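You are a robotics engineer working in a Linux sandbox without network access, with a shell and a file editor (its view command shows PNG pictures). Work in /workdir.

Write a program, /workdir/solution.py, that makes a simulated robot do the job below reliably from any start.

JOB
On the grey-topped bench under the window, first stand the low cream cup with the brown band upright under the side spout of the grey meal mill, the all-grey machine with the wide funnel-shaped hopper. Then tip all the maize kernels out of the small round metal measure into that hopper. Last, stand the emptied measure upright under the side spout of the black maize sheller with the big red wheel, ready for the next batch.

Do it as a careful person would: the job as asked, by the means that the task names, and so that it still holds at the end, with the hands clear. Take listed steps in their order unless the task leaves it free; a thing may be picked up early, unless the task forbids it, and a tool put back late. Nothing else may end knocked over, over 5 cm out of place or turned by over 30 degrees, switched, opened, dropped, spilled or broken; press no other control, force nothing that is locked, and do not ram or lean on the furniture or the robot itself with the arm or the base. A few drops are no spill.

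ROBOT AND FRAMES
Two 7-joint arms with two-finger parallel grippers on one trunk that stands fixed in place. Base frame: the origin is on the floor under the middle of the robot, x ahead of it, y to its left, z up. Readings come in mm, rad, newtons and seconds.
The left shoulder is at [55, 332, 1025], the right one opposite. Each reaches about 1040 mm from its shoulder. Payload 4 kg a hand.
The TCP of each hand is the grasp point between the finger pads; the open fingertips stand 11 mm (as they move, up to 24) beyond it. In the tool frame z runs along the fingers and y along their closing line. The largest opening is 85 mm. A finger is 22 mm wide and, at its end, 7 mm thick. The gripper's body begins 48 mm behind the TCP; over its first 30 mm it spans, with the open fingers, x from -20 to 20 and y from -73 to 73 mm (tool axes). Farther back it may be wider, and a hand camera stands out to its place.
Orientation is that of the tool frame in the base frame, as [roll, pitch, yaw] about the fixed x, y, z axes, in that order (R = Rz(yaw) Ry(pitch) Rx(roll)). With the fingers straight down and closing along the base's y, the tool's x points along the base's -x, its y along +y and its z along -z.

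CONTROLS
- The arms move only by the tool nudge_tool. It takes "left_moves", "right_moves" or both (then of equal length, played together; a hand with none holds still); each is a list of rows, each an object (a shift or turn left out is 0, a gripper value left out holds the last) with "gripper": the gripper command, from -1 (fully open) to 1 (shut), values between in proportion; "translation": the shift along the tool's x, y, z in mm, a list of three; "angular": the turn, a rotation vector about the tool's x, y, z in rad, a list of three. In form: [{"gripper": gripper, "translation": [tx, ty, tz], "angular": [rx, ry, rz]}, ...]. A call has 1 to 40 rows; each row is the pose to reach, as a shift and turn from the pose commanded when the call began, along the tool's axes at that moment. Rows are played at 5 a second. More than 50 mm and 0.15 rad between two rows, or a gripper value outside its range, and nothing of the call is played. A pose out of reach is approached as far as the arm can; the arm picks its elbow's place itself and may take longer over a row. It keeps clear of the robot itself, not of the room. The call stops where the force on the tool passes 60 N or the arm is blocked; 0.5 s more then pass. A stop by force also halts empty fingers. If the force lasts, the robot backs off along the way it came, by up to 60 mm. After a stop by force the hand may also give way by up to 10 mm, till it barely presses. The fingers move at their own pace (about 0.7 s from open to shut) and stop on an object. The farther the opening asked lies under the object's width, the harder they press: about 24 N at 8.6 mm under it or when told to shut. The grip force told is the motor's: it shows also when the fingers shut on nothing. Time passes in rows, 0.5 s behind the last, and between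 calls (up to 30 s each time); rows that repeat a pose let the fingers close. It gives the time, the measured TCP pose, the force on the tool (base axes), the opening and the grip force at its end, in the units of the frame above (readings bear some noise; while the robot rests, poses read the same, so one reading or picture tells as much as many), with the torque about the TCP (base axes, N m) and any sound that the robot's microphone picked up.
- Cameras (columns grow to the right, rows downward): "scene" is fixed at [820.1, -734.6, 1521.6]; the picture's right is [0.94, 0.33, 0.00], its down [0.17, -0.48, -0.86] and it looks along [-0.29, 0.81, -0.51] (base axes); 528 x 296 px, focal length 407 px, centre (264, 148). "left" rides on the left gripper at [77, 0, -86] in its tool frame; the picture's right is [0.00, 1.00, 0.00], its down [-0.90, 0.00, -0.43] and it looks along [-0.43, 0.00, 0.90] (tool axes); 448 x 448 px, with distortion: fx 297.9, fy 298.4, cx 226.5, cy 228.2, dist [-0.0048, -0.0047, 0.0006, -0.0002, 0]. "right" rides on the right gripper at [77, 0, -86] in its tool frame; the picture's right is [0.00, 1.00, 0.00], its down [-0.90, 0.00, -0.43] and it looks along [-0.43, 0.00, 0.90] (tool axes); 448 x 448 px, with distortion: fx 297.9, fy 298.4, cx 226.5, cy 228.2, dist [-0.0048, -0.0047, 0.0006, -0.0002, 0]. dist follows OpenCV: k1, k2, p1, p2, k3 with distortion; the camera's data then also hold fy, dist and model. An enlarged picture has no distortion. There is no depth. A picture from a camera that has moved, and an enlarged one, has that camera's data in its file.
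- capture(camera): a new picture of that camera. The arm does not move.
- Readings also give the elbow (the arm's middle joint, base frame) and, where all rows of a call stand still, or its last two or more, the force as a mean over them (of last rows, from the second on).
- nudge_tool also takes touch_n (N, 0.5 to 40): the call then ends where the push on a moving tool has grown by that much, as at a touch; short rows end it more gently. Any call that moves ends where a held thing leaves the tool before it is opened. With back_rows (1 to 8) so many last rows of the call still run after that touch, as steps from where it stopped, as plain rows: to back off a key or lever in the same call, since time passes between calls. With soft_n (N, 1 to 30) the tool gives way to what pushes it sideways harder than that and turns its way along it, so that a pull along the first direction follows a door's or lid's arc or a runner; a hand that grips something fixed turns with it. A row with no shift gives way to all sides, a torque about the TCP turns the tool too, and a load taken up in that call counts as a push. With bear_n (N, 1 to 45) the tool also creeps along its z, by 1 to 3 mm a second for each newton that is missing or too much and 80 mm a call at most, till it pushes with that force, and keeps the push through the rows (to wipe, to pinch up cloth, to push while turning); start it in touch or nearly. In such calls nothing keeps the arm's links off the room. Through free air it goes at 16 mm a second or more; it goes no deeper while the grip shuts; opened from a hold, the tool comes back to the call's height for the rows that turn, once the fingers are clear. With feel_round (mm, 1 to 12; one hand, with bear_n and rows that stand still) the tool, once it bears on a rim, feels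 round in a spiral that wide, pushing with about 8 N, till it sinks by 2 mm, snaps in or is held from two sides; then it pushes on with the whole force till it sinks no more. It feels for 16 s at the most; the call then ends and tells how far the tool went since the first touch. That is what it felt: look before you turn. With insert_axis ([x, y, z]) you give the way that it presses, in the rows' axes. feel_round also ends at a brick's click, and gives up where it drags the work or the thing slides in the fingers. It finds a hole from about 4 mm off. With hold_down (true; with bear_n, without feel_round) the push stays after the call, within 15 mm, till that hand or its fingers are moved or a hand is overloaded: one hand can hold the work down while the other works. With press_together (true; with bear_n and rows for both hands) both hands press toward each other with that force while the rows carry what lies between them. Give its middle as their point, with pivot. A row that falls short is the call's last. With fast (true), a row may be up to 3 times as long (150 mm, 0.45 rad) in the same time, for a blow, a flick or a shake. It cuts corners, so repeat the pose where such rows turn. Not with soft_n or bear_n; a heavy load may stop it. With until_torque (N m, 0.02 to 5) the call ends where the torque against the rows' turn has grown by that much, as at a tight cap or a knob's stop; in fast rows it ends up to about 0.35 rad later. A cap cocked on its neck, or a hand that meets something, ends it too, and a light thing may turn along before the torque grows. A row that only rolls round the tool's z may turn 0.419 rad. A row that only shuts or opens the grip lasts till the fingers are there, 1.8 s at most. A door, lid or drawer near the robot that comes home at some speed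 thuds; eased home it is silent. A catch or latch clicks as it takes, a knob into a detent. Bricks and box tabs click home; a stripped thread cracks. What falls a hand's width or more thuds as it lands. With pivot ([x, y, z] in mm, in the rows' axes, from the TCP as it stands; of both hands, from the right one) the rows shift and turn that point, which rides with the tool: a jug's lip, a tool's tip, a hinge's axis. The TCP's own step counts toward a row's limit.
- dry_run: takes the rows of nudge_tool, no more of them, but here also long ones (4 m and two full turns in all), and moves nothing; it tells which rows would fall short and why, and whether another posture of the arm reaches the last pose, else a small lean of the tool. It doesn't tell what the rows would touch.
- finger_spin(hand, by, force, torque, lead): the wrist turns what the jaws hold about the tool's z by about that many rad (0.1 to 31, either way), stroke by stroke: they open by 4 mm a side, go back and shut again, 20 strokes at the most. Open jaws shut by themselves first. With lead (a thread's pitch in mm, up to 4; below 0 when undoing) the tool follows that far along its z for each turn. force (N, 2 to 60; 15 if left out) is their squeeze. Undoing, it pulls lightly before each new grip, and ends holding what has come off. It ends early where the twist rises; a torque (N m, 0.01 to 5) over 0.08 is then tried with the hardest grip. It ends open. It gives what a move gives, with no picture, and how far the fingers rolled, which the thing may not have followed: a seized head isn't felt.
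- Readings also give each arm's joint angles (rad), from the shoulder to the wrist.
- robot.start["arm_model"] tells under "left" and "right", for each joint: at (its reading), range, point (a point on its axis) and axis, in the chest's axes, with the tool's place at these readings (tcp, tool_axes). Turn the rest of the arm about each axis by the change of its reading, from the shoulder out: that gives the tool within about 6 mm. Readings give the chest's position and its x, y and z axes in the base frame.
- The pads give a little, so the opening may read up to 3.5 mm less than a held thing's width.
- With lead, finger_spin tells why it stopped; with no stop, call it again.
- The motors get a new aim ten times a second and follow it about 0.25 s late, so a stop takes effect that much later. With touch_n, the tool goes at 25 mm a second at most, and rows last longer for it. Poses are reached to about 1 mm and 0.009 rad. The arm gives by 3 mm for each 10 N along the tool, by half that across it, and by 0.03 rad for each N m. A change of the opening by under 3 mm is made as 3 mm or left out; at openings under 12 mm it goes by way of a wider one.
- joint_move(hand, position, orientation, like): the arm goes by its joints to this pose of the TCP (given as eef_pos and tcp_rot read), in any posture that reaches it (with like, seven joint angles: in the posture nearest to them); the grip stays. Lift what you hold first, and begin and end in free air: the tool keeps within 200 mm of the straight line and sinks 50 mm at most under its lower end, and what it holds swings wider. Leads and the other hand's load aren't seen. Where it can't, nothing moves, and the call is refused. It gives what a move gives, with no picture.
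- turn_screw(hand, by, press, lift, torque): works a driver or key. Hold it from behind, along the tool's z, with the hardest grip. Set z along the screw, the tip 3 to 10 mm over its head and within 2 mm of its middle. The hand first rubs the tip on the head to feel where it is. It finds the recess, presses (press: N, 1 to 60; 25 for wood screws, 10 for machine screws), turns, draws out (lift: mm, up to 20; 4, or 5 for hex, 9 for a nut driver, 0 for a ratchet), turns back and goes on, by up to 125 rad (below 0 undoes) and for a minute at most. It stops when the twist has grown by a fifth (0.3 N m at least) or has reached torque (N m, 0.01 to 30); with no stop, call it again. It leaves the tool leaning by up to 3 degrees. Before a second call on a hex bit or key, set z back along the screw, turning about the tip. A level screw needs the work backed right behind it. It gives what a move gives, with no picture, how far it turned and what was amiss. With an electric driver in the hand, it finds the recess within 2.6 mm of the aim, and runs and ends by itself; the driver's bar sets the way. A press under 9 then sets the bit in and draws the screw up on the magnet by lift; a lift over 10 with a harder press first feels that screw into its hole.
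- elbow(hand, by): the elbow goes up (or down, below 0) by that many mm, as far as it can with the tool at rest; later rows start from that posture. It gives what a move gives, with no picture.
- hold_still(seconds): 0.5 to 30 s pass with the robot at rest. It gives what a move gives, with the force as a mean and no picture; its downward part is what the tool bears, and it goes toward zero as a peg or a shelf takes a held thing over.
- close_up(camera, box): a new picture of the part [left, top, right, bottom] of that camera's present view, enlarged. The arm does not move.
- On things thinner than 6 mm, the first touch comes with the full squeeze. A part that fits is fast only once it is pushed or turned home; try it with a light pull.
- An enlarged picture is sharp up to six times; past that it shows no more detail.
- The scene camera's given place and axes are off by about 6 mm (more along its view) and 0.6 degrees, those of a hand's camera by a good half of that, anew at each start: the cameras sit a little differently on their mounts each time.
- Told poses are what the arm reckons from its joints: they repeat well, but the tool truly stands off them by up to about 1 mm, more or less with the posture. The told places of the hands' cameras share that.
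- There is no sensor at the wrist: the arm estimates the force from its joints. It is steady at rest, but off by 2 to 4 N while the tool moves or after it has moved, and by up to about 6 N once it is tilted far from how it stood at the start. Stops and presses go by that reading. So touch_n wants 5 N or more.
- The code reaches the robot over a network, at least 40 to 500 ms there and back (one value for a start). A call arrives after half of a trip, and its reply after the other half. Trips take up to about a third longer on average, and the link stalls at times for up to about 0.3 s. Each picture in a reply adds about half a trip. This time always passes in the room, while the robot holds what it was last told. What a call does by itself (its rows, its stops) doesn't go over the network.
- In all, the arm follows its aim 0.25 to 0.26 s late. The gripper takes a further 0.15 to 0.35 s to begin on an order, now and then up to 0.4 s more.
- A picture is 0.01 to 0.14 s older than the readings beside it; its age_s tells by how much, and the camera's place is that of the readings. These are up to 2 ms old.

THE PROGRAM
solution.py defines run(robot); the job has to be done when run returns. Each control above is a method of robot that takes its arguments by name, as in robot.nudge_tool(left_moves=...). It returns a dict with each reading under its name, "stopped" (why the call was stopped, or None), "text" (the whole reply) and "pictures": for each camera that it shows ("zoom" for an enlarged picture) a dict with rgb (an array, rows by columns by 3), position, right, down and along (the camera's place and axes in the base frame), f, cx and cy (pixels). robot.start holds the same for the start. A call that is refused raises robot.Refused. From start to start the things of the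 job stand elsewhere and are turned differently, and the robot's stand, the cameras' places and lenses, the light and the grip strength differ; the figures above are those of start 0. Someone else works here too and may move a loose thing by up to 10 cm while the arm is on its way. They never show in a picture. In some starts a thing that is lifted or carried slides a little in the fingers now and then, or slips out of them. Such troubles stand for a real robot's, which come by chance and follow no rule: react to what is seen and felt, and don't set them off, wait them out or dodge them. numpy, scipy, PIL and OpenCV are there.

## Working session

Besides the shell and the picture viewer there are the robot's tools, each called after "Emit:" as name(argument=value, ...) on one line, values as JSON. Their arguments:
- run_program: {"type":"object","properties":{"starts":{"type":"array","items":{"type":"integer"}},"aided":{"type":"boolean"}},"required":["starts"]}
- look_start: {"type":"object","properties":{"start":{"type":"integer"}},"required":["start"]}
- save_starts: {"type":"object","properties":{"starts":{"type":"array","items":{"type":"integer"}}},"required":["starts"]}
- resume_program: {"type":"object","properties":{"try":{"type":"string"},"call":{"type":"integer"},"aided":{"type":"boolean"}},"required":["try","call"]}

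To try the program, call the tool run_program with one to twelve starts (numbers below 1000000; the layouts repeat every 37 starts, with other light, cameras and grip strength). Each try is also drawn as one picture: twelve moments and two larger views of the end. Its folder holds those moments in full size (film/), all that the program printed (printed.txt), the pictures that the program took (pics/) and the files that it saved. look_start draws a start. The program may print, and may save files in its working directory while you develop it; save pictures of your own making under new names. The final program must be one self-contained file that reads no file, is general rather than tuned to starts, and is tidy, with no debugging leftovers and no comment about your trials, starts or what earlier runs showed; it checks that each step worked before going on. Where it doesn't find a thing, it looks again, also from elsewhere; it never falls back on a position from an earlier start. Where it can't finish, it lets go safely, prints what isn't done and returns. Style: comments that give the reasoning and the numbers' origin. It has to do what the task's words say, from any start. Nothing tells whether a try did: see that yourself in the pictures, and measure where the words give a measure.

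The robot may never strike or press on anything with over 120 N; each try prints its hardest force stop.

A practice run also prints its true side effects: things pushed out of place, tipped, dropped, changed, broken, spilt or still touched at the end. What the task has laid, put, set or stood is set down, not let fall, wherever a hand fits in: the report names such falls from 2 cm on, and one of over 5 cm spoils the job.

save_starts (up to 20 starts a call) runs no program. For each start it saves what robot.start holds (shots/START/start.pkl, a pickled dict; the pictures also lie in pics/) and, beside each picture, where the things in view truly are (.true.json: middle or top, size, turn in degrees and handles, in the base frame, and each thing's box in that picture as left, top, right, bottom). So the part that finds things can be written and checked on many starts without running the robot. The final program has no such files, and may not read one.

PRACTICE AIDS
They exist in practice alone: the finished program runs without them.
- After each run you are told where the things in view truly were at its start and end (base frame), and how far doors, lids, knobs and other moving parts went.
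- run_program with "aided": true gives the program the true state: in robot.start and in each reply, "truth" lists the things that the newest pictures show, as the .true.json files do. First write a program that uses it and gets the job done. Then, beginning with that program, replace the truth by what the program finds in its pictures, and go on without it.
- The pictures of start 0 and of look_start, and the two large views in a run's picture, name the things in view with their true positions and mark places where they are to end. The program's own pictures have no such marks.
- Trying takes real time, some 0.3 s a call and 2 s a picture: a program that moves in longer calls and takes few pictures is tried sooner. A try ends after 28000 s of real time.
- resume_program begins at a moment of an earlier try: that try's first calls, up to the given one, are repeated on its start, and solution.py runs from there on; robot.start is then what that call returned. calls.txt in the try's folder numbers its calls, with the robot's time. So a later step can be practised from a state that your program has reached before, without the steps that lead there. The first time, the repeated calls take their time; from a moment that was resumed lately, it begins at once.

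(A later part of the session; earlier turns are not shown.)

```bash
cd /workdir/dev; cat src/a_head.py src/b_see.py
```

```text
"""Cup under the meal mill's spout, kernels into its hopper, measure under the sheller's spout."""
from contextlib import suppress
from dataclasses import dataclass, field, replace
from functools import partial
from itertools import islice, product

import cv2
import numpy as np
from scipy import ndimage, optimize
from scipy.spatial.transform import Rotation

# ------------------------------------------------------------------------------------------------
# The things of the job. Lengths in mm, angles in rad. Sizes were measured in rectified pictures.
# "Bench axes": origin on the floor under the hopper's axis, u toward the wall, v along the bench
# toward the sheller, z up. Where these axes lie is found anew in the pictures at every start.
# ------------------------------------------------------------------------------------------------
BENCH_TOP, BENCH_FRONT, WALL = 800.0, -180.0, 420.0
HOPPER_RIM_Z, HOPPER_RADIUS = 1071.0, 64.0
MILL_SPOUT, SHELLER_SPOUT = (0.0, -118.0), (0.0, 250.0)

# What is fixed to the bench, as boxes (half sizes) and cylinders along an axis (radius, half length).
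SOLIDS = [
    # meal mill: hopper in three steps, body, grinding disc, column, foot, plate, spout, crank
    ('z', (0, 0, 1052), (65, 20)), ('z', (0, 0, 1022), (54, 12)), ('z', (0, 0, 1000), (36, 14)),
    ('u', (0, 0, 950), (37, 43)), ('v', (0, -40, 950), (50, 16)), ('z', (0, 0, 860), (24, 60)),
    ('z', (0, 0, 820), (37, 20)), ('box', (0, 0, 804), (56, 56, 9)),
    ('v', (0, -88, 932), (16, 34)), ('z', (0, -117, 921), (11, 12)),
    ('u', (-65, 0, 950), (16, 26)), ('box', (-85, 0, 895), (7, 11, 58)), ('u', (-130, 0, 840), (15, 42)),
    # maize sheller: body, inlet, wheel, legs, plate, spout, crank
    ('u', (0, 390, 965), (58, 50)), ('z', (0, 390, 1050), (38, 42)), ('u', (-52, 390, 965), (104, 10)),
    ('box', (0, 390, 860), (20, 50, 60)), ('box', (0, 390, 804), (56, 56, 9)),
    ('v', (0, 293, 950), (17, 45)), ('z', (0, 252, 936), (11, 12)),
    ('box', (-68, 390, 920), (8, 14, 60)), ('u', (-113, 390, 875), (15, 42)),
    # the third machine, beyond the sheller: bowl, body, spouts, crank
    ('z', (10, 820, 1090), (100, 50)), ('z', (10, 820, 930), (80, 130)), ('box', (10, 830, 890), (70, 180, 90)),
    ('box', (-110, 820, 880), (70, 30, 70)),
    # sausage filler: gear case, barrel, crank; last, the maize cobs by the wall
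    ('box', (-20, -300, 875), (58, 24, 77)), ('box', (-20, -420, 862), (52, 110, 62)),
    ('box', (-88, -300, 880), (12, 16, 52)), ('u', (-143, -300, 845), (15, 44)),
    ('box', (310, 402, 818), (76, 76, 19)),
]


@dataclass(frozen=True)
class Vessel:
    name: str
    radius: float       # at the rim, mid-wall
    outline: float      # radius of the rim's clearest edge in pictures
    height: float
    foot: float         # radius of the base
    flare: float        # outward lean of the wall under the rim
    spout: tuple        # where it is to stand, in bench axes


CUP = Vessel('cup', 46.0, 49.3, 59.0, 24.0, 0.17, MILL_SPOUT)
MEASURE = Vessel('measure', 39.0, 39.0, 70.0, 40.0, 0.0, SHELLER_SPOUT)
UP, LEVEL = np.array([0.0, 0.0, 1.0]), np.eye(3)
RANDOM = np.random.default_rng(0)


def unit(v):
    return v / np.linalg.norm(v, axis=-1, keepdims=True)


def turn(axis, angle):
    """Rotation matrices about axis 0, 1 or 2 for an array of angles."""
    angle = np.asarray(angle, float)
    i, j = (axis + 1) % 3, (axis + 2) % 3
    R = np.zeros(angle.shape + (3, 3))
    R[..., axis, axis] = 1
    R[..., i, i] = R[..., j, j] = np.cos(angle)
    R[..., j, i] = np.sin(angle)
    R[..., i, j] = -R[..., j, i]
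    return R


def apply(R, v):
    return np.einsum('...ij,...j->...i', R, v)


def inverse(R):
    return np.swapaxes(R, -1, -2)


def heading(angle):
    return np.stack([np.cos(angle), np.sin(angle), np.zeros_like(angle)], -1)


def wrap(angle):
    return (angle + np.pi) % (2 * np.pi) - np.pi


def around(count):
    return np.arange(count) * 2 * np.pi / count


@dataclass(frozen=True)
class Bench:
    """Where the bench axes lie in the base frame."""
    x: float
    y: float
    yaw: float

    def to_base(self, points):
        return np.asarray(points, float) @ turn(2, self.yaw).T + (self.x, self.y, 0)

    def from_base(self, points):
        return (np.asarray(points, float) - (self.x, self.y, 0)) @ turn(2, self.yaw)


@dataclass
class Placed:
    """A vessel on the bench: the middle of its base, where its handle points, and its axes."""
    vessel: Vessel
    foot: np.ndarray
    handle: float = None
    axes: np.ndarray = field(default_factory=LEVEL.copy)

    @property
    def upright(self):
        return self.axes[2, 2] > 0.9


def on_bench(point):
    return np.array([*point[:2], BENCH_TOP])


def lying_measure(middle, way):
    """The measure on its side with its mouth pointing this way; its own x then points down."""
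    foot = on_bench(middle) + MEASURE.foot * UP - heading(way) * MEASURE.height / 2
    return Placed(MEASURE, foot, axes=turn(2, way) @ turn(1, np.pi / 2))


# ------------------------------------------------------------------------------------------------
# Seeing. There is no depth, but the heights of all rims are known, so a rim is found by laying its
# circle over the picture and asking how well the picture's edges run along it.
# ------------------------------------------------------------------------------------------------
def sample(image, pixels):
    """The image's values at pixels (..., 2); zero outside it."""
    flat = np.float32(pixels).reshape(-1, 2)
    rows = np.resize(flat, (len(flat) // 1024 + 1, 1024, 2))        # remap wants a picture-shaped map
    values = cv2.remap(image, rows, None, cv2.INTER_LINEAR)
    return values.reshape(-1, *image.shape[2:])[:len(flat)].reshape(pixels.shape[:-1] + image.shape[2:])


class View:
    """A picture and its camera; `error` is the camera's true shift and twist, in its own axes."""

    def __init__(self, picture, error=np.zeros(6)):
        told = np.array([picture[name] for name in ('right', 'down', 'along')]).T
        self.eye = picture['position'] + told @ error[:3]
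        self.axes = told @ Rotation.from_rotvec(error[3:]).as_matrix()
        self.focal = np.array([picture['f'], picture.get('fy', picture['f'])])
        self.centre = np.array([picture['cx'], picture['cy']]) - 0.5
        self.dist = picture.get('dist', np.zeros(5))
        # Brightness, red over green, green over blue. In logarithms, shade leaves a surface's hue and
        # its edges' contrast alone; the offset calms the grain in the dark.
        r, g, b = np.log(np.float32(picture['rgb']) + 12).transpose(2, 0, 1)
        self.colour = np.dstack([(r + g + b) / 3, r - g, g - b])
        self.clear = np.ones(r.shape, np.float32)
        self.fields = {}

    def project(self, points):
        local = np.float32(points - self.eye) @ np.float32(self.axes)
        depth = np.maximum(local[..., 2], 1)
        x, y = local[..., 0] / depth, local[..., 1] / depth
        k1, k2, p1, p2, k3 = np.float32(self.dist)
        rr = np.minimum(x * x + y * y, 2)
        gain = 1 + rr * (k1 + rr * (k2 + rr * k3))
        x, y = x * gain + 2 * p1 * x * y + p2 * (rr + 2 * x * x), y * gain + p1 * (rr + 2 * y * y) + 2 * p2 * x * y
        pixels = np.stack([x, y], -1) * np.float32(self.focal) + np.float32(self.centre)
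        return np.where(local[..., 2:] > 1, np.clip(pixels, -9999, 9999), -9999)

    def at(self, image, points):
        return sample(image, self.project(points))

    def pixels_per_mm(self, point):
        return self.focal[0] / max((point - self.eye) @ self.axes[:, 2], 50)

    def hide_fingers(self, opening):
        """Leaves out what the hand's own fingers cover: their outline as read off its pictures."""
        finger = np.array([(-0.04, 0.07), (0.09, 0.07), (0.16, 0.29), (0.42, 0.31), (0.8, 0.6), (0.8, 1), (-0.04, 1)])
        for side in (1, -1):
            outline = (finger + opening / np.array([238, 1400])) * (side, 1)
            cv2.fillPoly(self.clear, [np.int32(outline * self.focal + self.centre)], 0)

    def hide_machines(self, bench, fixtures):
        """Leaves out whatever of the machines stands higher than the vessels' rims."""
        height, width = self.clear.shape
        rows, columns = np.mgrid[0:height:4, 0:width:4] + 1.5
        rays = np.dstack([(np.dstack([columns, rows]) - self.centre) / self.focal, np.ones_like(rows)]) @ self.axes.T
        reach = (np.arange(880, 1150, 8) - self.eye[2]) / np.minimum(rays[..., 2:], -1e-3)
        points = bench.from_base(self.eye + rays[:, :, None] * reach[..., None])
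        free = (fixtures.distance(points) > 0) | (reach < 0) | (points[..., 0] > WALL - 10)
        self.clear *= cv2.resize(np.float32(free.all(-1)), (width, height))

    def edges(self, blur):
        """Per pixel the edge's direction, as a doubled angle, with a length that saturates at 1."""
        if blur not in self.fields:
            smooth = cv2.GaussianBlur(self.colour * np.float32([1, 2, 2]), (0, 0), 0.7)
            dx, dy = (cv2.Sobel(smooth, -1, *order, scale=1 / 8) for order in ((1, 0), (0, 1)))
            tensor = np.dstack([(dx * dx - dy * dy).sum(2), (2 * dx * dy).sum(2), (dx * dx + dy * dy).sum(2)])
            # A slope of 3.5 % per pixel counts half: more than the grain, less than the faintest rim.
            field = tensor[..., :2] / (tensor[..., 2:] + 0.035 ** 2)
            self.fields[blur] = cv2.GaussianBlur(field * self.clear[..., None], (0, 0), blur)
        return self.fields[blur]

    def along(self, curve, blur):
        """How well edges run along curves (..., points, 3): 1 if all the way, about 0 in clutter."""
        pixels = self.project(curve)
        tx, ty = np.moveaxis(unit(np.diff(pixels, axis=-2) + 1e-6), -1, 0)
        field = sample(self.edges(blur), (pixels[..., 1:, :] + pixels[..., :-1, :]) / 2)
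        return (field[..., 0] * (ty * ty - tx * tx) - field[..., 1] * 2 * tx * ty).mean(-1)


def circle(radius, pieces=32):
    """A closed level polygon round the origin whose sides' middles lie at this radius."""
    return heading(np.linspace(0, 2 * np.pi, pieces + 1)) * radius / np.cos(np.pi / pieces)


def grid(xs, ys, z):
    return np.stack(np.broadcast_arrays(xs[:, None], ys, z), -1)


def peaks(places, score, count):
    """The places (rows, columns, 3) at the score's highest local maxima."""
    top = (score == ndimage.maximum_filter(score, 9)) & (score > 0)
    return places[top][np.argsort(-score[top])[:count]]


def climb(score, middle, spread, rounds=12, count=400):
    """The parameters near `middle` with the best score, by sampling round the best so far."""
    middle, cover = np.array(middle, float), np.diag(np.square(spread, dtype=float))
    for _ in range(rounds):
        tries = RANDOM.multivariate_normal(middle, cover, count)
        best = tries[np.argsort(-score(tries))[:count // 10]]
        # The spread is taken about the old middle, so it doesn't shrink while the best still drift.
        cover = 0.7 * (best - middle).T @ (best - middle) / len(best) + 0.3 * cover
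        middle = best.mean(0)
    return middle


def lengthwise(u):
    return np.linspace((u, -300, BENCH_TOP), (u, 620, BENCH_TOP), 33)


# Edges that tell where the bench lies, in bench axes, and how much each counts.
HOPPER_RIM = circle(HOPPER_RADIUS - 2) + UP * HOPPER_RIM_Z
INLET_RIM = circle(34.5) + (0, 390, 1092)
LANDMARKS = np.array([HOPPER_RIM, INLET_RIM] + [lengthwise(u) for u in (BENCH_FRONT, 20, 220)])
LANDMARK_WEIGHTS = np.array([2, 0.8, 0.7, 0.5, 0.5])        # the last two are the seams between the planks
RED_WHEEL = circle(95)[:, [2, 0, 1]] + (-52, 390, 965)
RED_CASE = grid(np.array([-50, -20, 10]), np.array([-300]), 920.0)[:, 0]     # the sausage filler's


def laid(points, poses):
    """Points in bench axes, in the base frame for each of the bench's poses (x, y, yaw)."""
    flat = points.reshape(-1, 3) @ inverse(turn(2, poses[:, 2])) + (poses[:, :3] * (1, 1, 0))[:, None]
    return flat.reshape(-1, *points.shape)


def rough_bench(view):
    """The bench's place from one far view, and how sure that is.

    Every circle that might be the hopper's rim is tried with every turn of the bench about it.
    """
    steps = np.arange(-1200, 1200, 6.0)
    places = grid(steps, steps, HOPPER_RIM_Z)
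    rims = peaks(places, view.along(places[:, :, None] + circle(HOPPER_RADIUS - 1, 20), 0.8), 12)
    poses = np.array([(x, y, yaw) for x, y, _ in rims for yaw in around(360)])
    # Paint has red over green 0.35 or more above its green over blue, the floor's tiles 0.15 at most.
    paint = cv2.dilate(np.clip((view.colour[..., 1] - view.colour[..., 2] - 0.15) / 0.2, 0, 1), np.ones((3, 3)))
    reddish = np.clip((view.colour[..., 1] - 0.15) / 0.15, 0, 1)
    score = view.along(laid(LANDMARKS, poses), 1.5) @ LANDMARK_WEIGHTS
    for image, points, weight in ((paint, RED_WHEEL, 1), (paint, RED_CASE, 0.5),
                                  (reddish, lengthwise(BENCH_FRONT - 80), 0.5),
                                  (reddish, lengthwise(BENCH_FRONT + 40), -0.5)):
        score += weight * view.at(image, laid(points, poses)).mean(-1)
    return Bench(*poses[score.argmax()]), score.max()


def fine_bench(views, bench):
    """The bench's place and the hand camera's error, from views with the hand turned differently.

    The camera's error turns with the hand and the bench doesn't, which tells the two apart.
    Also returns how well the hopper's rim and the sheller's inlet then fit.
    """
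    usual = np.array([3, 3, 5, 0.005, 0.005, 0.005])        # the camera's error, as stated for the robot

    def fits(tries, blur):
        points, total = laid(LANDMARKS, tries), 0
        for view in views:
            shift, twist = (tries[:, None, None, k:k + 3] @ view.axes.T for k in (3, 6))
            total += view.along(points - shift - np.cross(twist, points - view.eye), blur) / len(views)
        return total

    best = np.r_[bench.x, bench.y, bench.yaw, np.zeros(6)]
    for blur, spread in ((4, np.r_[18, 18, 0.02, usual]), (2, np.r_[4, 4, 0.007, usual / 2]),
                         (0.8, np.r_[2, 2, 0.004, usual / 3])):
        best = climb(lambda t: fits(t, blur) @ LANDMARK_WEIGHTS - 0.01 * np.square(t[:, 3:] / usual).sum(1),
                     best, spread)
    return Bench(*best[:3]), best[3:], fits(best[None], 0.8)[0, :2].min()


def rim_of(vessel, pieces=32):
    return circle(vessel.outline, pieces) + UP * vessel.height


def rim_fit(view, rims, blur):
    """How well rims (..., points, 3) fit, judged by their visible part if that is half or more."""
    return view.along(rims, blur) / np.maximum(view.at(view.clear, rims).mean(-1), 0.5)


def tint(view, rim):
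    """How the colour inside a rim differs from that of the bench round it."""
    middle = rim.mean(0)
    colours = []
    for scales in ((0.85, 0.6, 0.35), (1.5, 1.8)):
        points = np.concatenate([middle + (rim - middle) * scale for scale in scales])
        points = points[view.at(view.clear, points) > 0.9]
        colours.append(np.median(view.at(view.colour, points), 0) if len(points) > 8 else np.full(3, np.nan))
    return colours[0] - colours[1]


def looks_like(vessel, brighter, redder, yellower):
    """The cup is cream inside and about as bright as the bench; the measure is a dark well."""
    if vessel is CUP:
        return brighter > -0.6 and 0.04 < yellower < 0.35 and redder < 0.2
    return brighter < -0.15 and (brighter < -0.6 or not 0.06 < yellower < 0.2)


def find_vessel(view, vessel, places, axes=LEVEL, room=None):
    """Where among the places (a grid on the bench) the vessel stands, with its rim's fit; or None.

    To search a whole bench, give the places that have `room` for it. Only then does its colour count:
    where the vessel is expected anyway, shade would mislead.
    """
    rim, rough_rim = rim_of(vessel) @ axes.T, rim_of(vessel, 16) @ axes.T
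    # The blur spans the grid's step, and then the rim's thickness.
    scale = view.pixels_per_mm(places.mean((0, 1)))
    coarse, fine = np.clip([1.6 * scale, 0.9 * scale], 0.7, 4)
    fits, found = rim_fit(view, places[:, :, None] + rough_rim, coarse), []
    for place in peaks(places, fits if room is None else fits * room, 5):
        shift = climb(lambda t: rim_fit(view, place + rim + (t * (1, 1, 0))[:, None], fine), (0, 0, 0), (2, 2, 0), 4, 100)
        foot = place + shift
        if room is None or looks_like(vessel, *tint(view, foot + rim)):
            found.append((float(rim_fit(view, foot + rim, fine)), foot))
    return max(found, key=lambda pair: pair[0], default=(0, None))


def measure_outline(eye, poses):
    """The edges (poses, 5, 9, 3) that the measure shows; a pose is x, y, heading, and 1 if it lies on its side.

    They are the two halves of its near end, the outer half of its far end, and its two flanks.
    """
    lying = poses[:, 3:] > 0.5
    middle = np.c_[poses[:, :2], BENCH_TOP + np.where(lying, MEASURE.foot, MEASURE.height / 2)]
    axis, sight = np.where(lying, heading(poses[:, 2]), UP), eye - middle
    axis *= np.where((sight * axis).sum(1, keepdims=True) < 0, -1, 1)
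    side = np.cross(axis, sight)
    flank = np.arccos(np.minimum(MEASURE.foot / np.linalg.norm(side, axis=1, keepdims=True), 1))
    frame = np.stack([np.cross(unit(side), axis), unit(side), axis], 1)
    run, end = np.linspace(-1, 1, 9), np.ones(9)
    angles = np.stack([flank * run, np.pi + (np.pi - flank) * run, flank * run, flank * end, -flank * end], 1)
    heights = np.array([end, end, -end, run, run])[..., None] * MEASURE.height / 2
    return middle[:, None, None] + (MEASURE.foot * heading(angles) + heights * UP) @ frame[:, None]


def find_dropped(views, places, room):
    """The measure, standing or lying, at one of the places that have `room` for it; or None.

    This takes several views. In a single one, clutter fits as well as grey metal on the grey bench, and
    the mouth of a lying measure may look just like the rim of a standing one.
    """
    def fit(poses, width):
        total = shown = 0
        for view in views:
            outline = measure_outline(view.eye, poses)
            blur = np.clip(width * view.pixels_per_mm(places.mean((0, 1))), 0.7, 4)
            total += view.along(outline, blur).mean(1)
            shown += view.at(view.clear, outline[:, :, 4]).mean(1)
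        return total / np.maximum(shown, 2.5)

    flat, found = places.reshape(-1, 3)[:, :2], []
    for lying, ways in ((0, np.zeros(1)), (1, around(32)[:16])):
        fits = np.array([fit(np.c_[flat, np.tile((way, lying), (len(flat), 1))], 2.5) for way in ways])
        poses = np.c_[flat, ways[fits.argmax(0)], np.full(len(flat), lying)].reshape(*room.shape, 4)
        found += [climb(partial(fit, width=0.9), pose, (3, 3, 0.1, 0), 6, 150)
                  for pose in peaks(poses, fits.max(0).reshape(room.shape) * room, 3)]
    fits = fit(np.reshape(found, (-1, 4)), 0.9)
    if fits.max(initial=0) < 0.3:        # the measure reaches 0.3 to 0.7, marks and shadows on the bench 0.25
        return None
    x, y, way, lying = found[fits.argmax()]
    if lying < 0.5:
        return Placed(MEASURE, np.array([x, y, BENCH_TOP]))
    return max((lying_measure((x, y), angle) for angle in (way, way + np.pi)),
               key=lambda thing: sum(openness(view, thing) for view in views))


def openness(view, thing):
    """Above zero if what is taken for a lying measure's mouth looks open, below if it looks closed.

    The inside is much darker than the bench and lit from above, which adds up to 1.2 or more. The flat
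    base mirrors the bench, and its own shadow low down: 0.7 at most. A grazing view counts less.
    """
    face = thing.foot + grid(np.array([-12, 12]), np.linspace(-30, 30, 9), MEASURE.height) @ thing.axes.T
    upper, lower = view.at(view.colour[..., 0], face)
    bench = np.median(view.at(view.colour[..., 0], on_bench(thing.foot) + circle(120)))
    signs = bench - (upper + lower).min() / 2 + (lower - upper).mean()
    facing = unit(view.eye - face.mean((0, 1))) @ thing.axes[:, 2]
    return np.clip(signs - 0.9, -0.4, 0.4) * max(facing - 0.15, 0) * view.at(view.clear, face).min()


HANDLE_WAYS = around(120)


def handle_signs(view, foot):
    """For each of HANDLE_WAYS, how much the view looks like the cup's handle pointing that way.

    From above it is a bright bar, 9 mm wide, from the rim to 66 mm off the axis.
    """
    bar = np.linspace((53, 0, 55), (66, 0, 52), 6)
    lines = foot + (bar + np.array([0, -4.5, 4.5, -9, 9])[:, None, None] * (0, 1, 0)) @ inverse(turn(2, HANDLE_WAYS))[:, None]
    edges = view.along(lines[:, 1:3], max(0.7, 1.2 * view.pixels_per_mm(foot))).mean(1)
    brightness = view.at(view.colour[..., 0], lines).mean(-1)
    ridge = np.clip((brightness[:, :1] - brightness[:, 3:]) / 0.2, -1, 1).mean(1)
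    return (edges + ridge) / 2 * view.at(view.clear, lines).min((1, 2))


def find_shift(view, rim, tcp, rot):
    """How a held vessel has moved in the fingers, and its rim's fit; `rim` is in tool axes.

    Returns a shift and a rotation about the TCP. Between the pads a vessel can slide, and swing about
    their closing line, but hardly move in any other way.
    """
    usual = np.array([4, 2, 4, 0.04, 0.1, 0.04])

    def fit(tries, blur):
        moved = rim @ inverse(Rotation.from_rotvec(tries[:, 3:]).as_matrix()) + tries[:, None, :3]
        return rim_fit(view, moved @ rot.T + tcp, blur)

    best = np.zeros(6)
    for blur, spread in ((6, 1.2 * usual), (2.5, usual / 2)):
        best = climb(lambda t: fit(t, blur) - 0.005 * np.square(t / usual).sum(1), best, spread, 8)
    return best[:3], Rotation.from_rotvec(best[3:]), fit(best[None], 2.5)[0]


def shows_kernels(view, middle, radius):
    """Whether maize shows through a round, level opening.

    Its green is over its blue by 0.7 or more, that of bare metal by 0.2; a kernel covers 50 mm^2.
    """
    steps = np.arange(-radius, radius)
    points = grid(steps, steps, 0.0)
    points = middle + points[np.linalg.norm(points, axis=-1) < radius - 7]
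    return ((view.at(view.colour[..., 2], points) > 0.45) & (view.at(view.clear, points) > 0.9)).sum() > 20
```

```bash
cd /workdir/dev; cat src/c_kin.py src/e_look.py
```

```text
# ------------------------------------------------------------------------------------------------
# Arm model and clearance
# ------------------------------------------------------------------------------------------------
class Chain:
    """Kinematics of one arm, for many postures at once."""

    def __init__(self, start, hand):
        model = start['arm_model'][hand]
        points, axes = np.array(model['point'] + [model['tcp']]), np.array(model['axis'])
        tool = np.array(model['tool_axes']).T
        # Turned back to all-zero readings the arm stands straight up; its axes are then z, y, z, ...
        for i in range(7):
            back = Rotation.from_rotvec(-model['at'][i] * unit(axes[i])).as_matrix()
            points[i + 1:] = (points[i + 1:] - points[i]) @ back.T + points[i]
            axes[i + 1:] = axes[i + 1:] @ back.T
            tool = back @ tool
        self.origin = points[0] + start['chest position']
        self.links = np.diff(points, axis=0)
        self.sign = np.sign(axes.sum(1))
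        self.tool = np.round(tool)
        self.low, self.high = np.array(model['range']).T
        self.shoulder = self.origin + UP * self.links[0, 2]

    def frames(self, q):
        """Places (n, 8, 3) and axes (n, 8, 3, 3) of the seven joints and the tool."""
        q = np.atleast_2d(q) * self.sign
        P, F = np.empty((len(q), 8, 3)), np.empty((len(q), 8, 3, 3))
        P[:, 0], R = self.origin, np.eye(3)
        for i in range(7):
            F[:, i] = R = R @ turn(1 if i % 2 else 2, q[:, i])
            P[:, i + 1] = P[:, i] + R @ self.links[i]
        F[:, 7] = R @ self.tool
        return P, F

    def pose(self, q):
        P, F = self.frames(q)
        return (P[0, 7], F[0, 7]) if np.ndim(q) == 1 else (P[:, 7], F[:, 7])

    def axes(self, F):
        return np.stack([F[:, i, :, 1 if i % 2 else 2] * self.sign[i] for i in range(7)], 1)

    def slack(self, q):
        """Angle left to the nearest joint's end."""
        return np.minimum(q - self.low, self.high - q).min(-1)

    def solve(self, q, pos, rot, rounds=5):
        """The postures next to q that have these tool poses (Newton), and whether they got there."""
        q = np.atleast_2d(q).copy()
        for last in [False] * rounds + [True]:
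            P, F = self.frames(q)
            twist = np.cross(F[:, 7], rot, axis=-2).sum(-1) / 2
            # 300 mm, the hand's length, weighs a shift against a turn.
            error = np.concatenate([(pos - P[:, 7]) / 300, twist], 1)
            if last:
                return q, (np.abs(error).max(1) < 0.003) & ((F[:, 7] * rot).sum((1, 2)) > 2.9)
            axes = self.axes(F)
            J = np.concatenate([np.cross(axes, P[:, 7:] - P[:, :7]) / 300, axes], 2)
            step = apply(J, np.linalg.solve(inverse(J) @ J + 1e-4 * np.eye(6), error[..., None])[..., 0])
            q += step / np.maximum(1, np.abs(step).max(1, keepdims=True) / 0.4)

    def level(self, q, up, ceiling):
        """The postures next to q in which the tool's vector `up` points straight up, under the ceiling."""
        q = np.atleast_2d(q).copy()
        for _ in range(5):
            P, F = self.frames(q)
            now, axes, excess = F[:, 7] @ up, self.axes(F), np.maximum(P[:, 7, 2:] - ceiling, 0)
            rises = np.cross(axes, P[:, 7:] - P[:, :7])[..., 2:] * (excess[:, None] > 0)
            J, error = np.dstack([np.cross(axes, now[:, None]), rises / 300]), np.c_[UP - now, -excess / 300]
            step = apply(J, np.linalg.solve(inverse(J) @ J + 1e-3 * np.eye(4), error[..., None])[..., 0])
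            q += step / np.maximum(1, np.abs(step).max(1, keepdims=True) / 0.5)
        return q

    def postures(self, pos, rot, swivels=np.radians([-100, -75, -50, -25, 0, 25, 50, 75, 100])):
        """Postures for the tool poses, with the elbow swung by each swivel from straight up.

        Returns them with the index of their pose. The closed form leaves out the links' small
        side offsets; solve() puts them back in.
        """
        upper, fore, hand = self.links[1:, 2].reshape(3, 2).sum(1)
        reach = pos - rot[:, :, 2] * hand - self.shoulder
        span = np.linalg.norm(reach, axis=1)
        usable = np.flatnonzero((span < upper + fore - 3) & (span > 250))
        index, swivel, shoulder, wrist = (a.ravel() for a in np.meshgrid(usable, swivels, (1, -1), (1, -1)))
        reach, span = reach[index], span[index, None]
        side = unit(np.cross(reach, UP))
        along = (upper ** 2 - fore ** 2 + span ** 2) / (2 * span)
        out = np.cos(swivel)[:, None] * np.cross(side, unit(reach)) + np.sin(swivel)[:, None] * side
        elbow = along * unit(reach) + np.sqrt(upper ** 2 - along ** 2) * out

        def aim(v, branch):
            return np.arctan2(branch * v[:, 1], branch * v[:, 0]), branch * np.arccos(np.clip(v[:, 2], -1, 1))

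        q1, q2 = aim(elbow / upper, shoulder)
        R = turn(2, q1) @ turn(1, q2)
        q3, q4 = aim(apply(inverse(R), (reach - elbow) / fore), 1)
        M = inverse(R @ turn(2, q3) @ turn(1, q4)) @ rot[index] @ self.tool.T
        q5, q6 = aim(M[:, :, 2], wrist)
        q7 = np.arctan2(wrist * M[:, 2, 1], -wrist * M[:, 2, 0])
        q = np.stack([q1, q2, q3, q4, q5, q6, q7], 1) * self.sign
        keep = self.slack(q) > 0
        q, reached = self.solve(q[keep], pos[index[keep]], rot[index[keep]], 3)
        good = reached & (self.slack(q) > JOINT_SLACK)
        return q[good], index[keep][good]


JOINT_SLACK = 0.08      # kept from the joints' ends: a joint move lands within 0.03 rad of its posture
HANDLE_RADIUS = 18.0
FULL_OPENING = 85.0
OPENING = 34.0          # the fingers pass a wall with 15 mm to spare on each side
FINGERTIP = np.array([-11.0, 0, 24])    # its lower corner when shut, in tool axes: a finger is 22 mm wide

# Balls that cover the arm: (frame, x, y, z, radius). Frames 1 to 4 ride on the links, 7 is the tool.
ARM_BALLS = np.array(
    [(1, 0, 0, 0, 72), (1, 0, 0, 70, 66), (1, 0, 0, 140, 58), (1, 0, 0, 210, 56), (2, 0, 0, 70, 58),
     (2, 0, 0, 140, 68), (2, 0, 0, 210, 76), (3, 0, 0, 70, 64), (3, 0, 0, 140, 54), (3, 0, 0, 200, 50),
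     (4, 0, 0, 50, 54), (4, 0, 0, 106, 62), (7, 0, 0, -265, 52)]
    + [(7, 0, 0, z, 42) for z in (-225, -190, -155, -122)]
    + [(7, 0, 0, -80, 28), (7, -42, 0, -108, 28), (7, 82, 0, -105, 24), (7, 55, 0, -115, 18)]
    + [(7, 58, y, -160, 28) for y in (-30, 0, 30)]
    + [(7, 0, side * y, z, r) for side in (-1, 1)
       for y, z, r in ((30, -85, 22), (52, -75, 21), (38, -48, 21), (27, -22, 18), (20, -2, 12), (20, 13, 12))],
    float)


def solid_distance(points, kind, middle, size):
    offset = np.abs(points - np.float32(middle))
    if kind == 'box':
        beyond = offset - np.float32(size)
    else:
        axis = 'uvz'.index(kind)
        radial = np.hypot(offset[..., axis - 1], offset[..., axis - 2])
        beyond = np.stack([radial - size[0], offset[..., axis] - size[1]], -1)
    return np.sqrt((np.maximum(beyond, 0) ** 2).sum(-1)) + np.minimum(beyond.max(-1), 0)


class Fixtures:
    """Distance to the machines and the wall, looked up in a 10 mm grid in bench axes."""
    CORNER, STEP, SHAPE = np.array([-330, -680, 780]), 10, (77, 180, 52)

    def __init__(self):
        points = np.float32(np.stack(np.indices(self.SHAPE), -1) * self.STEP + self.CORNER)
        self.grid = WALL - points[..., 0]
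        for solid in SOLIDS:
            self.grid = np.minimum(self.grid, solid_distance(points, *solid))

    def distance(self, points):
        cells = (points.reshape(-1, 3) - self.CORNER) / self.STEP
        return ndimage.map_coordinates(self.grid, cells.T, order=1, mode='nearest').reshape(points.shape[:-1])


def handle_middle(handle):
    """The cup's handle is a loop under the rim that reaches 75 mm from the axis."""
    return heading(handle) * 62 + UP * 36


def vessel_balls(vessel, handle=None):
    """Balls (x, y, z, radius) that cover a vessel standing at the origin."""
    ring = heading(around(8))
    balls = [np.c_[ring * (r - 12) + UP * z, np.full(8, 15)]
             for r, z in ((vessel.radius, vessel.height - 13), (vessel.foot, 15))]
    if handle is not None:
        balls.append([(*handle_middle(handle), HANDLE_RADIUS)])
    return np.concatenate(balls)


@dataclass
class Hold:
    """How a vessel sits in the hand: the middle of its base and its axes, in tool axes."""
    vessel: Vessel
    foot: np.ndarray
    axes: np.ndarray
    handle: float = None
    opening: float = 10.0       # of the fingers, when shut on a curved wall

    def tool_pose(self, foot, axes):
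        """The tool's poses that give the vessel these poses."""
        rot = axes @ self.axes.T
        return foot - rot @ self.foot, rot

    def lead(self):
        """From the pinch to where the fingers are out of the vessel, in tool axes.

        That is back along them, a little steeper, and 38 mm along the vessel's axis: they reach in by 24.
        """
        back = 0.2 * self.axes[:, 2] - (0, 0, 1)
        return back * 38 / (back @ self.axes[:, 2])

    def placed(self, foot, yaw):
        return Placed(self.vessel, foot, None if self.handle is None else self.handle + yaw)

    def balls(self):
        balls = vessel_balls(self.vessel, self.handle)
        return np.c_[balls[:, :3] @ self.axes.T + self.foot, balls[:, 3]]


class Space:
    """What one arm has to keep clear of at the moment; `leniency` is added to every clearance."""

    def __init__(self, chain, fixtures, bench, loose, other_arm, hold=None, leniency=0):
        self.chain, self.fixtures, self.bench, self.hold = chain, fixtures, bench, hold
        self.loose, self.other_arm, self.leniency = loose, other_arm, leniency
        self.balls = ARM_BALLS
        if hold is not None:
            carried = hold.balls()
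            self.balls = np.r_[ARM_BALLS, np.c_[np.full(len(carried), 7), carried]]
            fingers = (self.balls[:, 3] > -30) & (np.arange(len(self.balls)) < len(ARM_BALLS))
            fingers &= self.balls[:, 0] == 7
            self.balls[fingers, 2] += (hold.opening - OPENING) / 2 * np.sign(self.balls[fingers, 2])

    def gap(self, q, standing=False):
        """The least clearance of each posture. With `standing`, the held vessel may be on the bench."""
        P, F = self.chain.frames(q)
        frame, radius = self.balls[:, 0].astype(int), self.balls[:, 4]
        points = np.empty((len(P), len(frame), 3))
        for k in set(frame):
            points[:, frame == k] = P[:, k, None] + self.balls[frame == k, 1:4] @ inverse(F[:, k])
        local = self.bench.from_base(points)
        top = np.hypot(np.maximum(BENCH_FRONT - local[..., 0], 0), np.maximum(local[..., 2] - BENCH_TOP, 0))
        # The bench's height is known exactly, so a vessel may be carried low: 11 mm up counts as close,
        # 17 mm as well clear.
        held = np.s_[len(ARM_BALLS):]
        top[:, held] = np.inf if standing else radius[held] + 5 * (top[:, held] - radius[held] - 10)
        gaps = np.minimum(top, self.fixtures.distance(local))
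        for thing in self.loose:
            half, about = thing.vessel.height / 2, (points - thing.foot) @ thing.axes
            gaps = np.minimum(gaps, solid_distance(about, 'z', half * UP, (thing.vessel.radius + 3, half)))
            if thing.handle is not None:
                gaps = np.minimum(gaps, np.linalg.norm(about - handle_middle(thing.handle), axis=-1) - HANDLE_RADIUS)
        # The robot itself: the plate that bears the arms, the post on it, both arms' feet, the other arm.
        moving = points[:, 3:]
        own = np.minimum(solid_distance(moving, 'box', (45, 0, 700), (128, 462, 42)),
                         solid_distance(moving, 'z', (-45, 0, 1400), (35, 700)))
        own = np.minimum(own, solid_distance(np.abs(moving), 'z', (60, 330, 900), (65, 190)))
        squares = ((moving ** 2).sum(-1)[..., None] + (self.other_arm[:, :3] ** 2).sum(-1)
                   - 2 * moving @ self.other_arm[:, :3].T)
        own = np.minimum(own, (np.sqrt(np.maximum(squares, 0)) - self.other_arm[:, 3]).min(-1))
        upper_arm = np.linalg.norm(points[:, 12:] - points[:, 2, None], axis=-1) - 90
        own[:, 9:] = np.minimum(own[:, 9:], upper_arm)
        gaps[:, 3:] = np.minimum(gaps[:, 3:], own)
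        return (gaps - radius).min(1) + self.leniency


def parked_balls(chain, q):
    """A few generous balls (x, y, z, radius) over an arm at rest, its hand and camera included."""
    P, F = chain.frames(q)
    links = [(*(P[0, int(k)] + F[0, int(k)] @ (x, y, z)), r + 10) for k, x, y, z, r in ARM_BALLS[:13]]
    hand = [(*(P[0, 7] + F[0, 7] @ (x, 0, z)), r) for x, z, r in ((15, -180, 95), (20, -100, 100), (0, -30, 85))]
    return np.array(links + hand)


def pinch(vessel, lean, side):
    """The hold with one finger inside the rim and one outside.

    Both vessels are too wide to be taken across. The fingers point along the vessel's x, `lean` away
    from straight down with the camera on top, and close across the wall on its +y or -y `side`.
    """
    rot = turn(0, -side * vessel.flare) @ turn(1, -lean) @ np.diag([1.0, -1, -1])
    # The fingertip goes 24 mm under the rim, which gives the pads a long lever against the vessel's
    # weight; less with a flat hand, whose pads would otherwise span too much of the curved wall.
    # What they span is centred on the pinch.
    depth = np.interp(lean, np.radians([45, 65]), [24, 17])
    behind, ahead = depth * np.tan(lean), 22 * np.cos(lean)
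    on_wall = turn(0, -side * vessel.flare) @ ((behind - ahead) / 2, 0, -depth)
    pos = on_wall + (0, side * (vessel.radius - 2), vessel.height) - rot @ FINGERTIP
    return Hold(vessel, -rot.T @ pos, rot.T)



def clasp(lean):
    """The hold across the measure's middle, with the fingers `lean` away from pointing at its base.

    It leaves the open fingers only 2.5 mm a side, which will do for a lying measure: that rolls between them.
    """
    rot = turn(1, -lean) @ np.diag([1.0, -1, -1])
    pos = np.array([-4, 0, max(35 + 45 * np.cos(lean), 18)])        # the end nearer to the palm stays off it
    return Hold(MEASURE, -rot.T @ pos, rot.T, opening=FULL_OPENING)


CAMERA_PLACE = np.array([77.0, 0, -86])                     # on the hand, in tool axes
CAMERA_AXES = np.array([[0, 1, 0], [-0.9026, 0, -0.4305], [-0.4305, 0, 0.9026]]).T


def lookouts(space, targets, distances, slant):
    """Postures for looking down on the targets; their detail is the share of them that each shows.

    The camera stands within `distances` of their middle and up to about `slant` off the vertical.
    """
    count = 900
    middle = (targets.min(0) + targets.max(0)) / 2
    back = unit(UP + heading(RANDOM.uniform(0, 2 * np.pi, count)) * np.tan(slant) * np.sqrt(RANDOM.random((count, 1))))
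    eye = middle + back * RANDOM.uniform(*distances, (count, 1))
    right = unit(np.cross(heading(RANDOM.uniform(0, 2 * np.pi, count)), back))
    # The fingers hide the picture's lower corners, so the camera aims a little under the middle.
    axes = np.stack([right, np.cross(right, back), -back], -1) @ turn(0, -RANDOM.uniform(0, 0.35, count))
    rot = axes @ CAMERA_AXES.T
    q, index = space.chain.postures(eye - rot @ CAMERA_PLACE, rot, np.radians([-50, -25, 0, 25, 50]))
    sights = targets - eye[:, None]
    x, y, z = np.moveaxis(sights @ axes, -1, 0)
    framed = (np.abs(x) < 0.68 * z) & (y > -0.7 * z) & (y < np.where(np.abs(x) < 0.27 * z, 0.6, 0.12) * z)
    rays = targets[:, None] - unit(sights)[:, :, None] * np.arange(25, 300, 14)[:, None]
    shown = framed & (space.fixtures.distance(space.bench.from_base(rays)) > -3).all(-1)
    gap = space.gap(q) - 2 * LEAST_GAP
    return Options.rate(space.chain, q, gap, shown.mean(1)[index])
```

```bash
cd /workdir/dev; cat src/d_plan.py
```

```text
# ------------------------------------------------------------------------------------------------
# Planning. The arms reach between and over the machines and the robot doesn't keep its links off
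# the room, so whole postures are planned and then played as short joint moves.
# ------------------------------------------------------------------------------------------------
LEVER = np.array([900, 900, 550, 600, 300, 320, 130.0])     # mm that the hand moves per rad of each joint
LEAST_GAP = 6.0         # the balls are some 5 to 10 mm fatter than the arm, so this still leaves room
WIDE_GAP = 35.0         # kept on the way, wherever the ends of a move allow it
LIFT = 18.0             # off the bench, yet under both spouts (110 and 125 mm over it)
HOVER = 75.0            # from a clasp up to where the fingers are well over the lying measure
LEANS = np.radians([5, 20, 35, 48, 56, 63, 70])


def stride(a, b):
    return np.linalg.norm((b - a) * LEVER, axis=-1)


class Route:
    """Finds a way between two postures (RRT-Connect, then shortened).

    An upright vessel stays so, and rises no more than `rise` over the way's higher end.
    """

    def __init__(self, space, start, goal, wide, rise):
        self.space, self.chain, self.start, self.goal, self.wide = space, space.chain, start, goal, wide
        self.ends, rots = self.chain.pose(np.array([start, goal]))
        upright = space.hold is not None and rots[0, 2] @ space.hold.axes[:, 2] > 0.9
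        self.up = space.hold.axes[:, 2] if upright else None
        self.end_gaps, self.ceiling = space.gap(np.array([start, goal])), self.ends[:, 2].max() + rise

    def free_run(self, q):
        """For lines (..., steps, 7) of finely spaced postures: how many of each are free from its start."""
        flat = q.reshape(-1, 7)
        # Near its ends a way can't be much freer than they are; from there the margin grows.
        tcp = self.chain.pose(flat)[0]
        away = np.linalg.norm(tcp[:, None] - self.ends, axis=-1)
        need = np.maximum(self.end_gaps - 2 + self.wide / 250 * np.maximum(away - 40, 0),
                          np.minimum(self.end_gaps - 2 + away / 3, LEAST_GAP / 2))
        need = np.minimum(need.min(1), self.wide)
        free = (self.space.gap(flat) >= need) & (self.chain.slack(flat) > JOINT_SLACK / 2)
        free = (free & (tcp[:, 2] < self.ceiling + 10)).reshape(q.shape[:-1])
        free[..., 1:] &= stride(q[..., :-1, :], q[..., 1:, :]) < 60
        free[..., 0] = True
        return np.cumprod(free, -1).sum(-1)

    def toward(self, a, b):
        """The postures from a toward b as far as they are free, and whether they get there."""
        q = np.linspace(a, b, int(stride(a, b) / 14) + 2)
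        if self.up is not None:
            q = self.chain.level(q, self.up, self.ceiling)
        count = self.free_run(q)
        return q[:count], count == len(q)

    def spokes(self, node):
        """Straight tool moves on from a node, level or rising: these find the way out of a slot."""
        flat = heading(around(8) + RANDOM.uniform(0, 1))
        directions = np.r_[flat, unit(flat + 0.4 * UP), unit(flat + 1.2 * UP), UP[None]]
        pos, rot = self.chain.pose(node[-1])
        lines = [np.tile(node[-1], (len(directions), 1))]
        for distance in range(10, 220, 10):
            lines.append(self.chain.solve(lines[-1], pos + distance * directions, rot, 1)[0])
        lines = np.stack(lines, 1)
        counts = self.free_run(lines)
        if self.up is not None:
            counts = np.minimum(counts, np.cumprod(self.chain.pose(lines.reshape(-1, 7))[1][:, 2].dot(self.up)
                                                   .reshape(len(lines), -1) > 0.999, 1).sum(1))
        return [np.r_[node, lines[k, 1:counts[k] * 5 // 6]] for k in np.argsort(-counts)[:10] if counts[k] > 3]

    def search(self, rounds=200):
        way, there = self.toward(self.start, self.goal)
        if there:
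            return way
        # A node is the whole way to it from its tree's root.
        trees = [[root[None]] + self.spokes(root[None]) for root in (self.start, self.goal)]

        def grow(tree, target):
            nearest = tree[(stride(np.array([node[-1] for node in tree]), target)
                            * RANDOM.uniform(1, 1.5, len(tree))).argmin()]
            way, there = self.toward(nearest[-1], target)
            way = way if there else way[:max(1, len(way) * 3 // 4)]
            node = np.r_[nearest, way[1:]]
            if len(way) > 2:
                tree.append(node)
            return node, there

        for k in range(rounds):
            tree, other = trees[k % 2], trees[1 - k % 2]
            if k % 10 in (4, 5):
                tree += self.spokes(tree[RANDOM.integers(len(tree))])
            if k % 4 < 2:
                first = tree[RANDOM.integers(len(tree))]
            else:
                share = RANDOM.uniform(-0.1, 1.1)
                target = self.start + share * (self.goal - self.start) + RANDOM.normal(0, 0.2 + k / rounds, 7)
                first, _ = grow(tree, np.clip(target, self.chain.low + 0.15, self.chain.high - 0.15))
            second, there = grow(other, first[-1])
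            if there:
                way = np.r_[first, second[-2::-1]]
                return self.shorten(way[::-1] if k % 2 else way)
        return None

    def shorten(self, way):
        for _ in range(70):
            i, j = np.sort(RANDOM.choice(len(way), 2, replace=False))
            cut, there = self.toward(way[i], way[j])
            if there and stride(cut[:-1], cut[1:]).sum() < stride(way[i:j], way[i + 1:j + 1]).sum() - 1:
                way = np.r_[way[:i], cut, way[j + 1:]]
        return way

    def waypoints(self, way):
        """Few postures such that straight joint moves between them stay free and close to the way."""
        gaps, picked, i = self.space.gap(way), [], 0
        while i < len(way) - 1:
            reach = np.flatnonzero(np.abs(way[i:] - way[i]).max(1) > 0.7)
            j = max(i + 1, i + reach[0] - 1 if len(reach) else len(way) - 1)
            while j > i + 1:
                straight = np.linspace(way[i], way[j], j - i + 1)
                level = self.up is None or (self.chain.pose(straight)[1] @ self.up)[:, 2].min() > np.cos(0.08)
                least = min(gaps[i:j + 1].min(), self.wide)
                if level and self.space.gap(straight).min() > least - 0.15 * abs(least) - 0.5:
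                    break
                j = i + max(1, (j - i) * 3 // 4)
            picked.append(way[j])
            i = j
        return picked


def find_route(space, start, goal, wide=WIDE_GAP, low=False):
    """Waypoints to the goal with as much room as can be had, or None; with `low`, first near the bench."""
    for share, rise in [(1, 25), (0.6, 25), (0.6, 80)] * low + [(1, np.inf), (0.6, np.inf), (0.35, np.inf)]:
        route = Route(space, start, goal, wide * share, rise)
        way = route.search()
        if way is not None:
            return route.waypoints(way)
    return None


def comfort(chain, q):
    """A bonus, in mm of clearance, for postures in which the arm can follow small corrections."""
    elbow_height = chain.frames(q)[0][:, 3, 2]
    return -(40 * np.maximum(0.3 - chain.slack(q), 0) + 30 * np.maximum(0.55 - q[:, 3], 0)
             + 0.03 * np.maximum(1150 - elbow_height, 0))


@dataclass
class Options:
    """Postures for one step, with the least clearance along that step and a value for each."""
    q: np.ndarray
    gap: np.ndarray
    value: np.ndarray
    detail: np.ndarray

    @classmethod
    def rate(cls, chain, q, gap, detail, bonus=0.0):
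        value = 1.6 * np.minimum(gap, 18) + 0.3 * np.clip(gap - 18, 0, 25) + comfort(chain, q) + bonus
        keep = gap >= LEAST_GAP
        return cls(q[keep], gap[keep], value[keep], detail[keep])

    def ranked(self, start, count=3):
        """Indices of the best few, a long way from `start` counted against each."""
        return unlike(self.value - effort(start, self.q), self.q, count)


def effort(a, b):
    """What a move between postures costs, in mm of clearance."""
    change = np.abs(a - b)
    return 2.5 * change.max(-1) + 0.8 * change.sum(-1)


def unlike(worth, q, count):
    """Indices of the postures of most worth, each well apart from those before it."""
    picked = []
    while len(picked) < count and np.isfinite(worth).any():
        picked.append(worth.argmax())
        worth = np.where(np.abs(q - q[worth.argmax()]).max(1) < 0.45, -np.inf, worth)
    return picked


def pinch_options(empty, laden, hold, foot, axes=LEVEL, yaws=around(72)):
    """Postures for holding a vessel that rests at `foot`; their detail is its yaw about its own axis.

    Each is checked with the hand drawn back out of the vessel and with the vessel lifted.
    """
    chain = empty.chain
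    pos, rot = hold.tool_pose(foot, axes @ turn(2, yaws))
    q, index = chain.postures(pos, rot)
    gap = np.where(q[:, 3] > 0.25, empty.gap(q), -np.inf)
    keep = gap >= LEAST_GAP
    q, index = q[keep], index[keep]
    pos, rot, gap = pos[index], rot[index], np.minimum(gap[keep], laden.gap(q, standing=True))
    for space, shift in ((empty, rot @ hold.lead() / 2), (empty, rot @ hold.lead()), (laden, LIFT * UP)):
        moved, reached = chain.solve(q, pos + shift, rot, 4)
        there = space.gap(moved, standing=True)
        gap = np.where(reached & (chain.slack(moved) > JOINT_SLACK), np.minimum(gap, there), -np.inf)
    return Options.rate(chain, q, gap, yaws[index])


def clasp_options(laden, thing):
    """Postures HOVER above a clasp of the lying measure, from which the hand can come down along its x."""
    chain, axes = laden.chain, thing.axes @ turn(2, np.radians([-15, 0, 15]))
    pos, rot = laden.hold.tool_pose(thing.foot, axes)
    q, index = chain.postures(pos, rot)
    above, reached = chain.solve(q, (pos - HOVER * axes[:, :, 0])[index], rot[index])
    gap = np.minimum(laden.gap(q, standing=True), laden.gap(above))
    return Options.rate(chain, above, np.where(reached & (chain.slack(above) > JOINT_SLACK), gap, -np.inf), index)


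# Kernels begin to run at about 75 degrees; from there the steps are small, so that they trickle.
TILTS = np.radians([0, 16, 32, 47, 62, 74, 84, 93, 102, 111, 120, 129])


def pour_pose(hold, hopper, style, tilt):
    """Tool poses in a pour. A style is (lip's place on the rim, direction, swing per tilt, extra height)."""
    lip, direction, swing, extra = style.T
    direction = direction + swing * (tilt - np.pi / 2)
    axes = turn(2, direction) @ turn(1, tilt) @ turn(2, -lip)
    # The lip stays 20 mm short of the hopper's axis, as the kernels fly on by about that much. It is as
    # low as the measure's base allows, which hangs under it until the measure lies flat.
    height = 17 + extra + MEASURE.height * max(np.cos(tilt), -0.1) + 10 * (tilt < 1)
    target = hopper - 20 * heading(direction) + height[:, None] * UP
    return hold.tool_pose(target - apply(axes, MEASURE.radius * heading(lip) + MEASURE.height * UP), axes)


def pour_options(space, hopper):
    """Postures from which the held measure can be poured; their detail is the posture at each tilt."""
    chain, hold = space.chain, space.hold
    # The lip lies on the side away from the fingers, so no kernel can lodge on them.
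    away = np.sign((hold.axes.T @ hold.foot)[1])
    styles = np.array([(away * lip, direction, away * swing, extra) for lip in np.radians([35, 55, 75])
                       for direction in around(18) for swing in (0, -0.5) for extra in (0, 12)])
    # The last tilt is the hardest to reach, so the pour is planned backward from it.
    q, index = chain.postures(*pour_pose(hold, hopper, styles, TILTS[-1]), np.radians([-70, -35, 0, 35, 70]))
    steps, styles, gap = q[:, None], styles[index], space.gap(q)
    for tilt in TILTS[-2::-1]:
        steps, styles, gap = (array[gap >= LEAST_GAP] for array in (steps, styles, gap))
        q, reached = chain.solve(steps[:, 0], *pour_pose(hold, hopper, styles, tilt), 4)
        follows = reached & (chain.slack(q) > JOINT_SLACK) & (q[:, 3] > 0.3) & (np.abs(q - steps[:, 0]).max(1) < 0.7)
        gap = np.where(follows, np.minimum(gap, space.gap(q)), -np.inf)
        steps = np.concatenate([q[:, None], steps], 1)
    bonus = (comfort(chain, steps.reshape(-1, 7)).reshape(-1, len(TILTS)).min(1) - 0.4 * styles[:, 3]
             - 2 * np.abs(np.diff(steps, axis=1)).max(2).sum(1))
    return Options.rate(chain, steps[:, 0], gap, steps, bonus)


def handle_room(space, goal, handles):
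    """A penalty for each way that the handle of a cup standing at `goal` may point."""
    room = space.fixtures.distance(space.bench.from_base(goal + handle_middle(handles))) - HANDLE_RADIUS
    return np.where(room < LEAST_GAP + 3, -np.inf, np.minimum(room - 18, 0))


@dataclass
class Plan:
    """One arm's way to take a vessel, perhaps pour it out, and stand it elsewhere."""
    hand: str
    hold: Hold
    stops: list         # postures: at the pinch, at the start of the pour if there is one, at the goal
    result: Placed
    value: float

    @property
    def pours(self):
        return len(self.stops) == 3


def plans_for(hand, start, space_with, thing, goal, hopper=None):
    """Plans for taking `thing`, pouring it out (if a hopper is given) and standing it at `goal`."""
    empty, plans = space_with(None), []
    for lean in LEANS:
        for side in (1, -1):
            hold = pinch(thing.vessel, lean, side)
            laden = space_with(hold)
            yaws = around(72)
            if thing.handle is not None:
                # The outer finger needs an arc of the rim free of the handle; the flatter it lies, the longer.
                ahead, behind = (np.interp(lean, np.radians([30, 56]), (0.65, arc)) for arc in (0.9, 1.2))
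                from_pinch = wrap(side * (thing.handle - yaws) - np.pi / 2)
                yaws = yaws[(from_pinch < -ahead) | (from_pinch > behind)]
            # Only the arm needs room here, however close to something the vessel may stand.
            picks = pinch_options(empty, empty, hold, thing.foot, thing.axes, yaws)
            places = pinch_options(empty, laden, hold, goal) if len(picks.q) else picks
            pours = pour_options(laden, hopper) if len(places.q) and hopper is not None else places
            if not len(pours.q):
                continue
            if hopper is None:
                worth = places.value - effort(picks.q[:, None], places.q)
                if thing.handle is not None:
                    worth += handle_room(empty, goal, thing.handle - picks.detail[:, None] + places.detail)
            else:
                onward = places.value - effort(pours.q[:, None], places.q)
                worth = pours.value + onward.max(1) - effort(picks.q[:, None], pours.q)
            # Around 50 degrees the pads lie deep on the wall and the hand is still clear of the spouts.
            # A flatter hand has more room there, but its shallow pinch lets the vessel creep.
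            weakness = 12 * abs(lean - 0.9) + 40 * max(lean - 1, 0)
            total = picks.value - effort(start, picks.q) / 2 + worth.max(1) - weakness
            for i in unlike(total, picks.q, 2):
                j = worth[i].argmax()
                k = j if hopper is None else onward[j].argmax()
                held = hold if thing.handle is None else replace(hold, handle=thing.handle - picks.detail[i])
                stops = [picks.q[i]] + ([] if hopper is None else [pours.q[j]]) + [places.q[k]]
                plans.append(Plan(hand, held, stops, held.placed(goal, places.detail[k]), total[i]))
    return plans


def shifted(chain, q, shift):
    """The posture next to q with the tool moved by `shift`."""
    pos, rot = chain.pose(q)
    return chain.solve(q, pos + shift, rot)[0][0]
```

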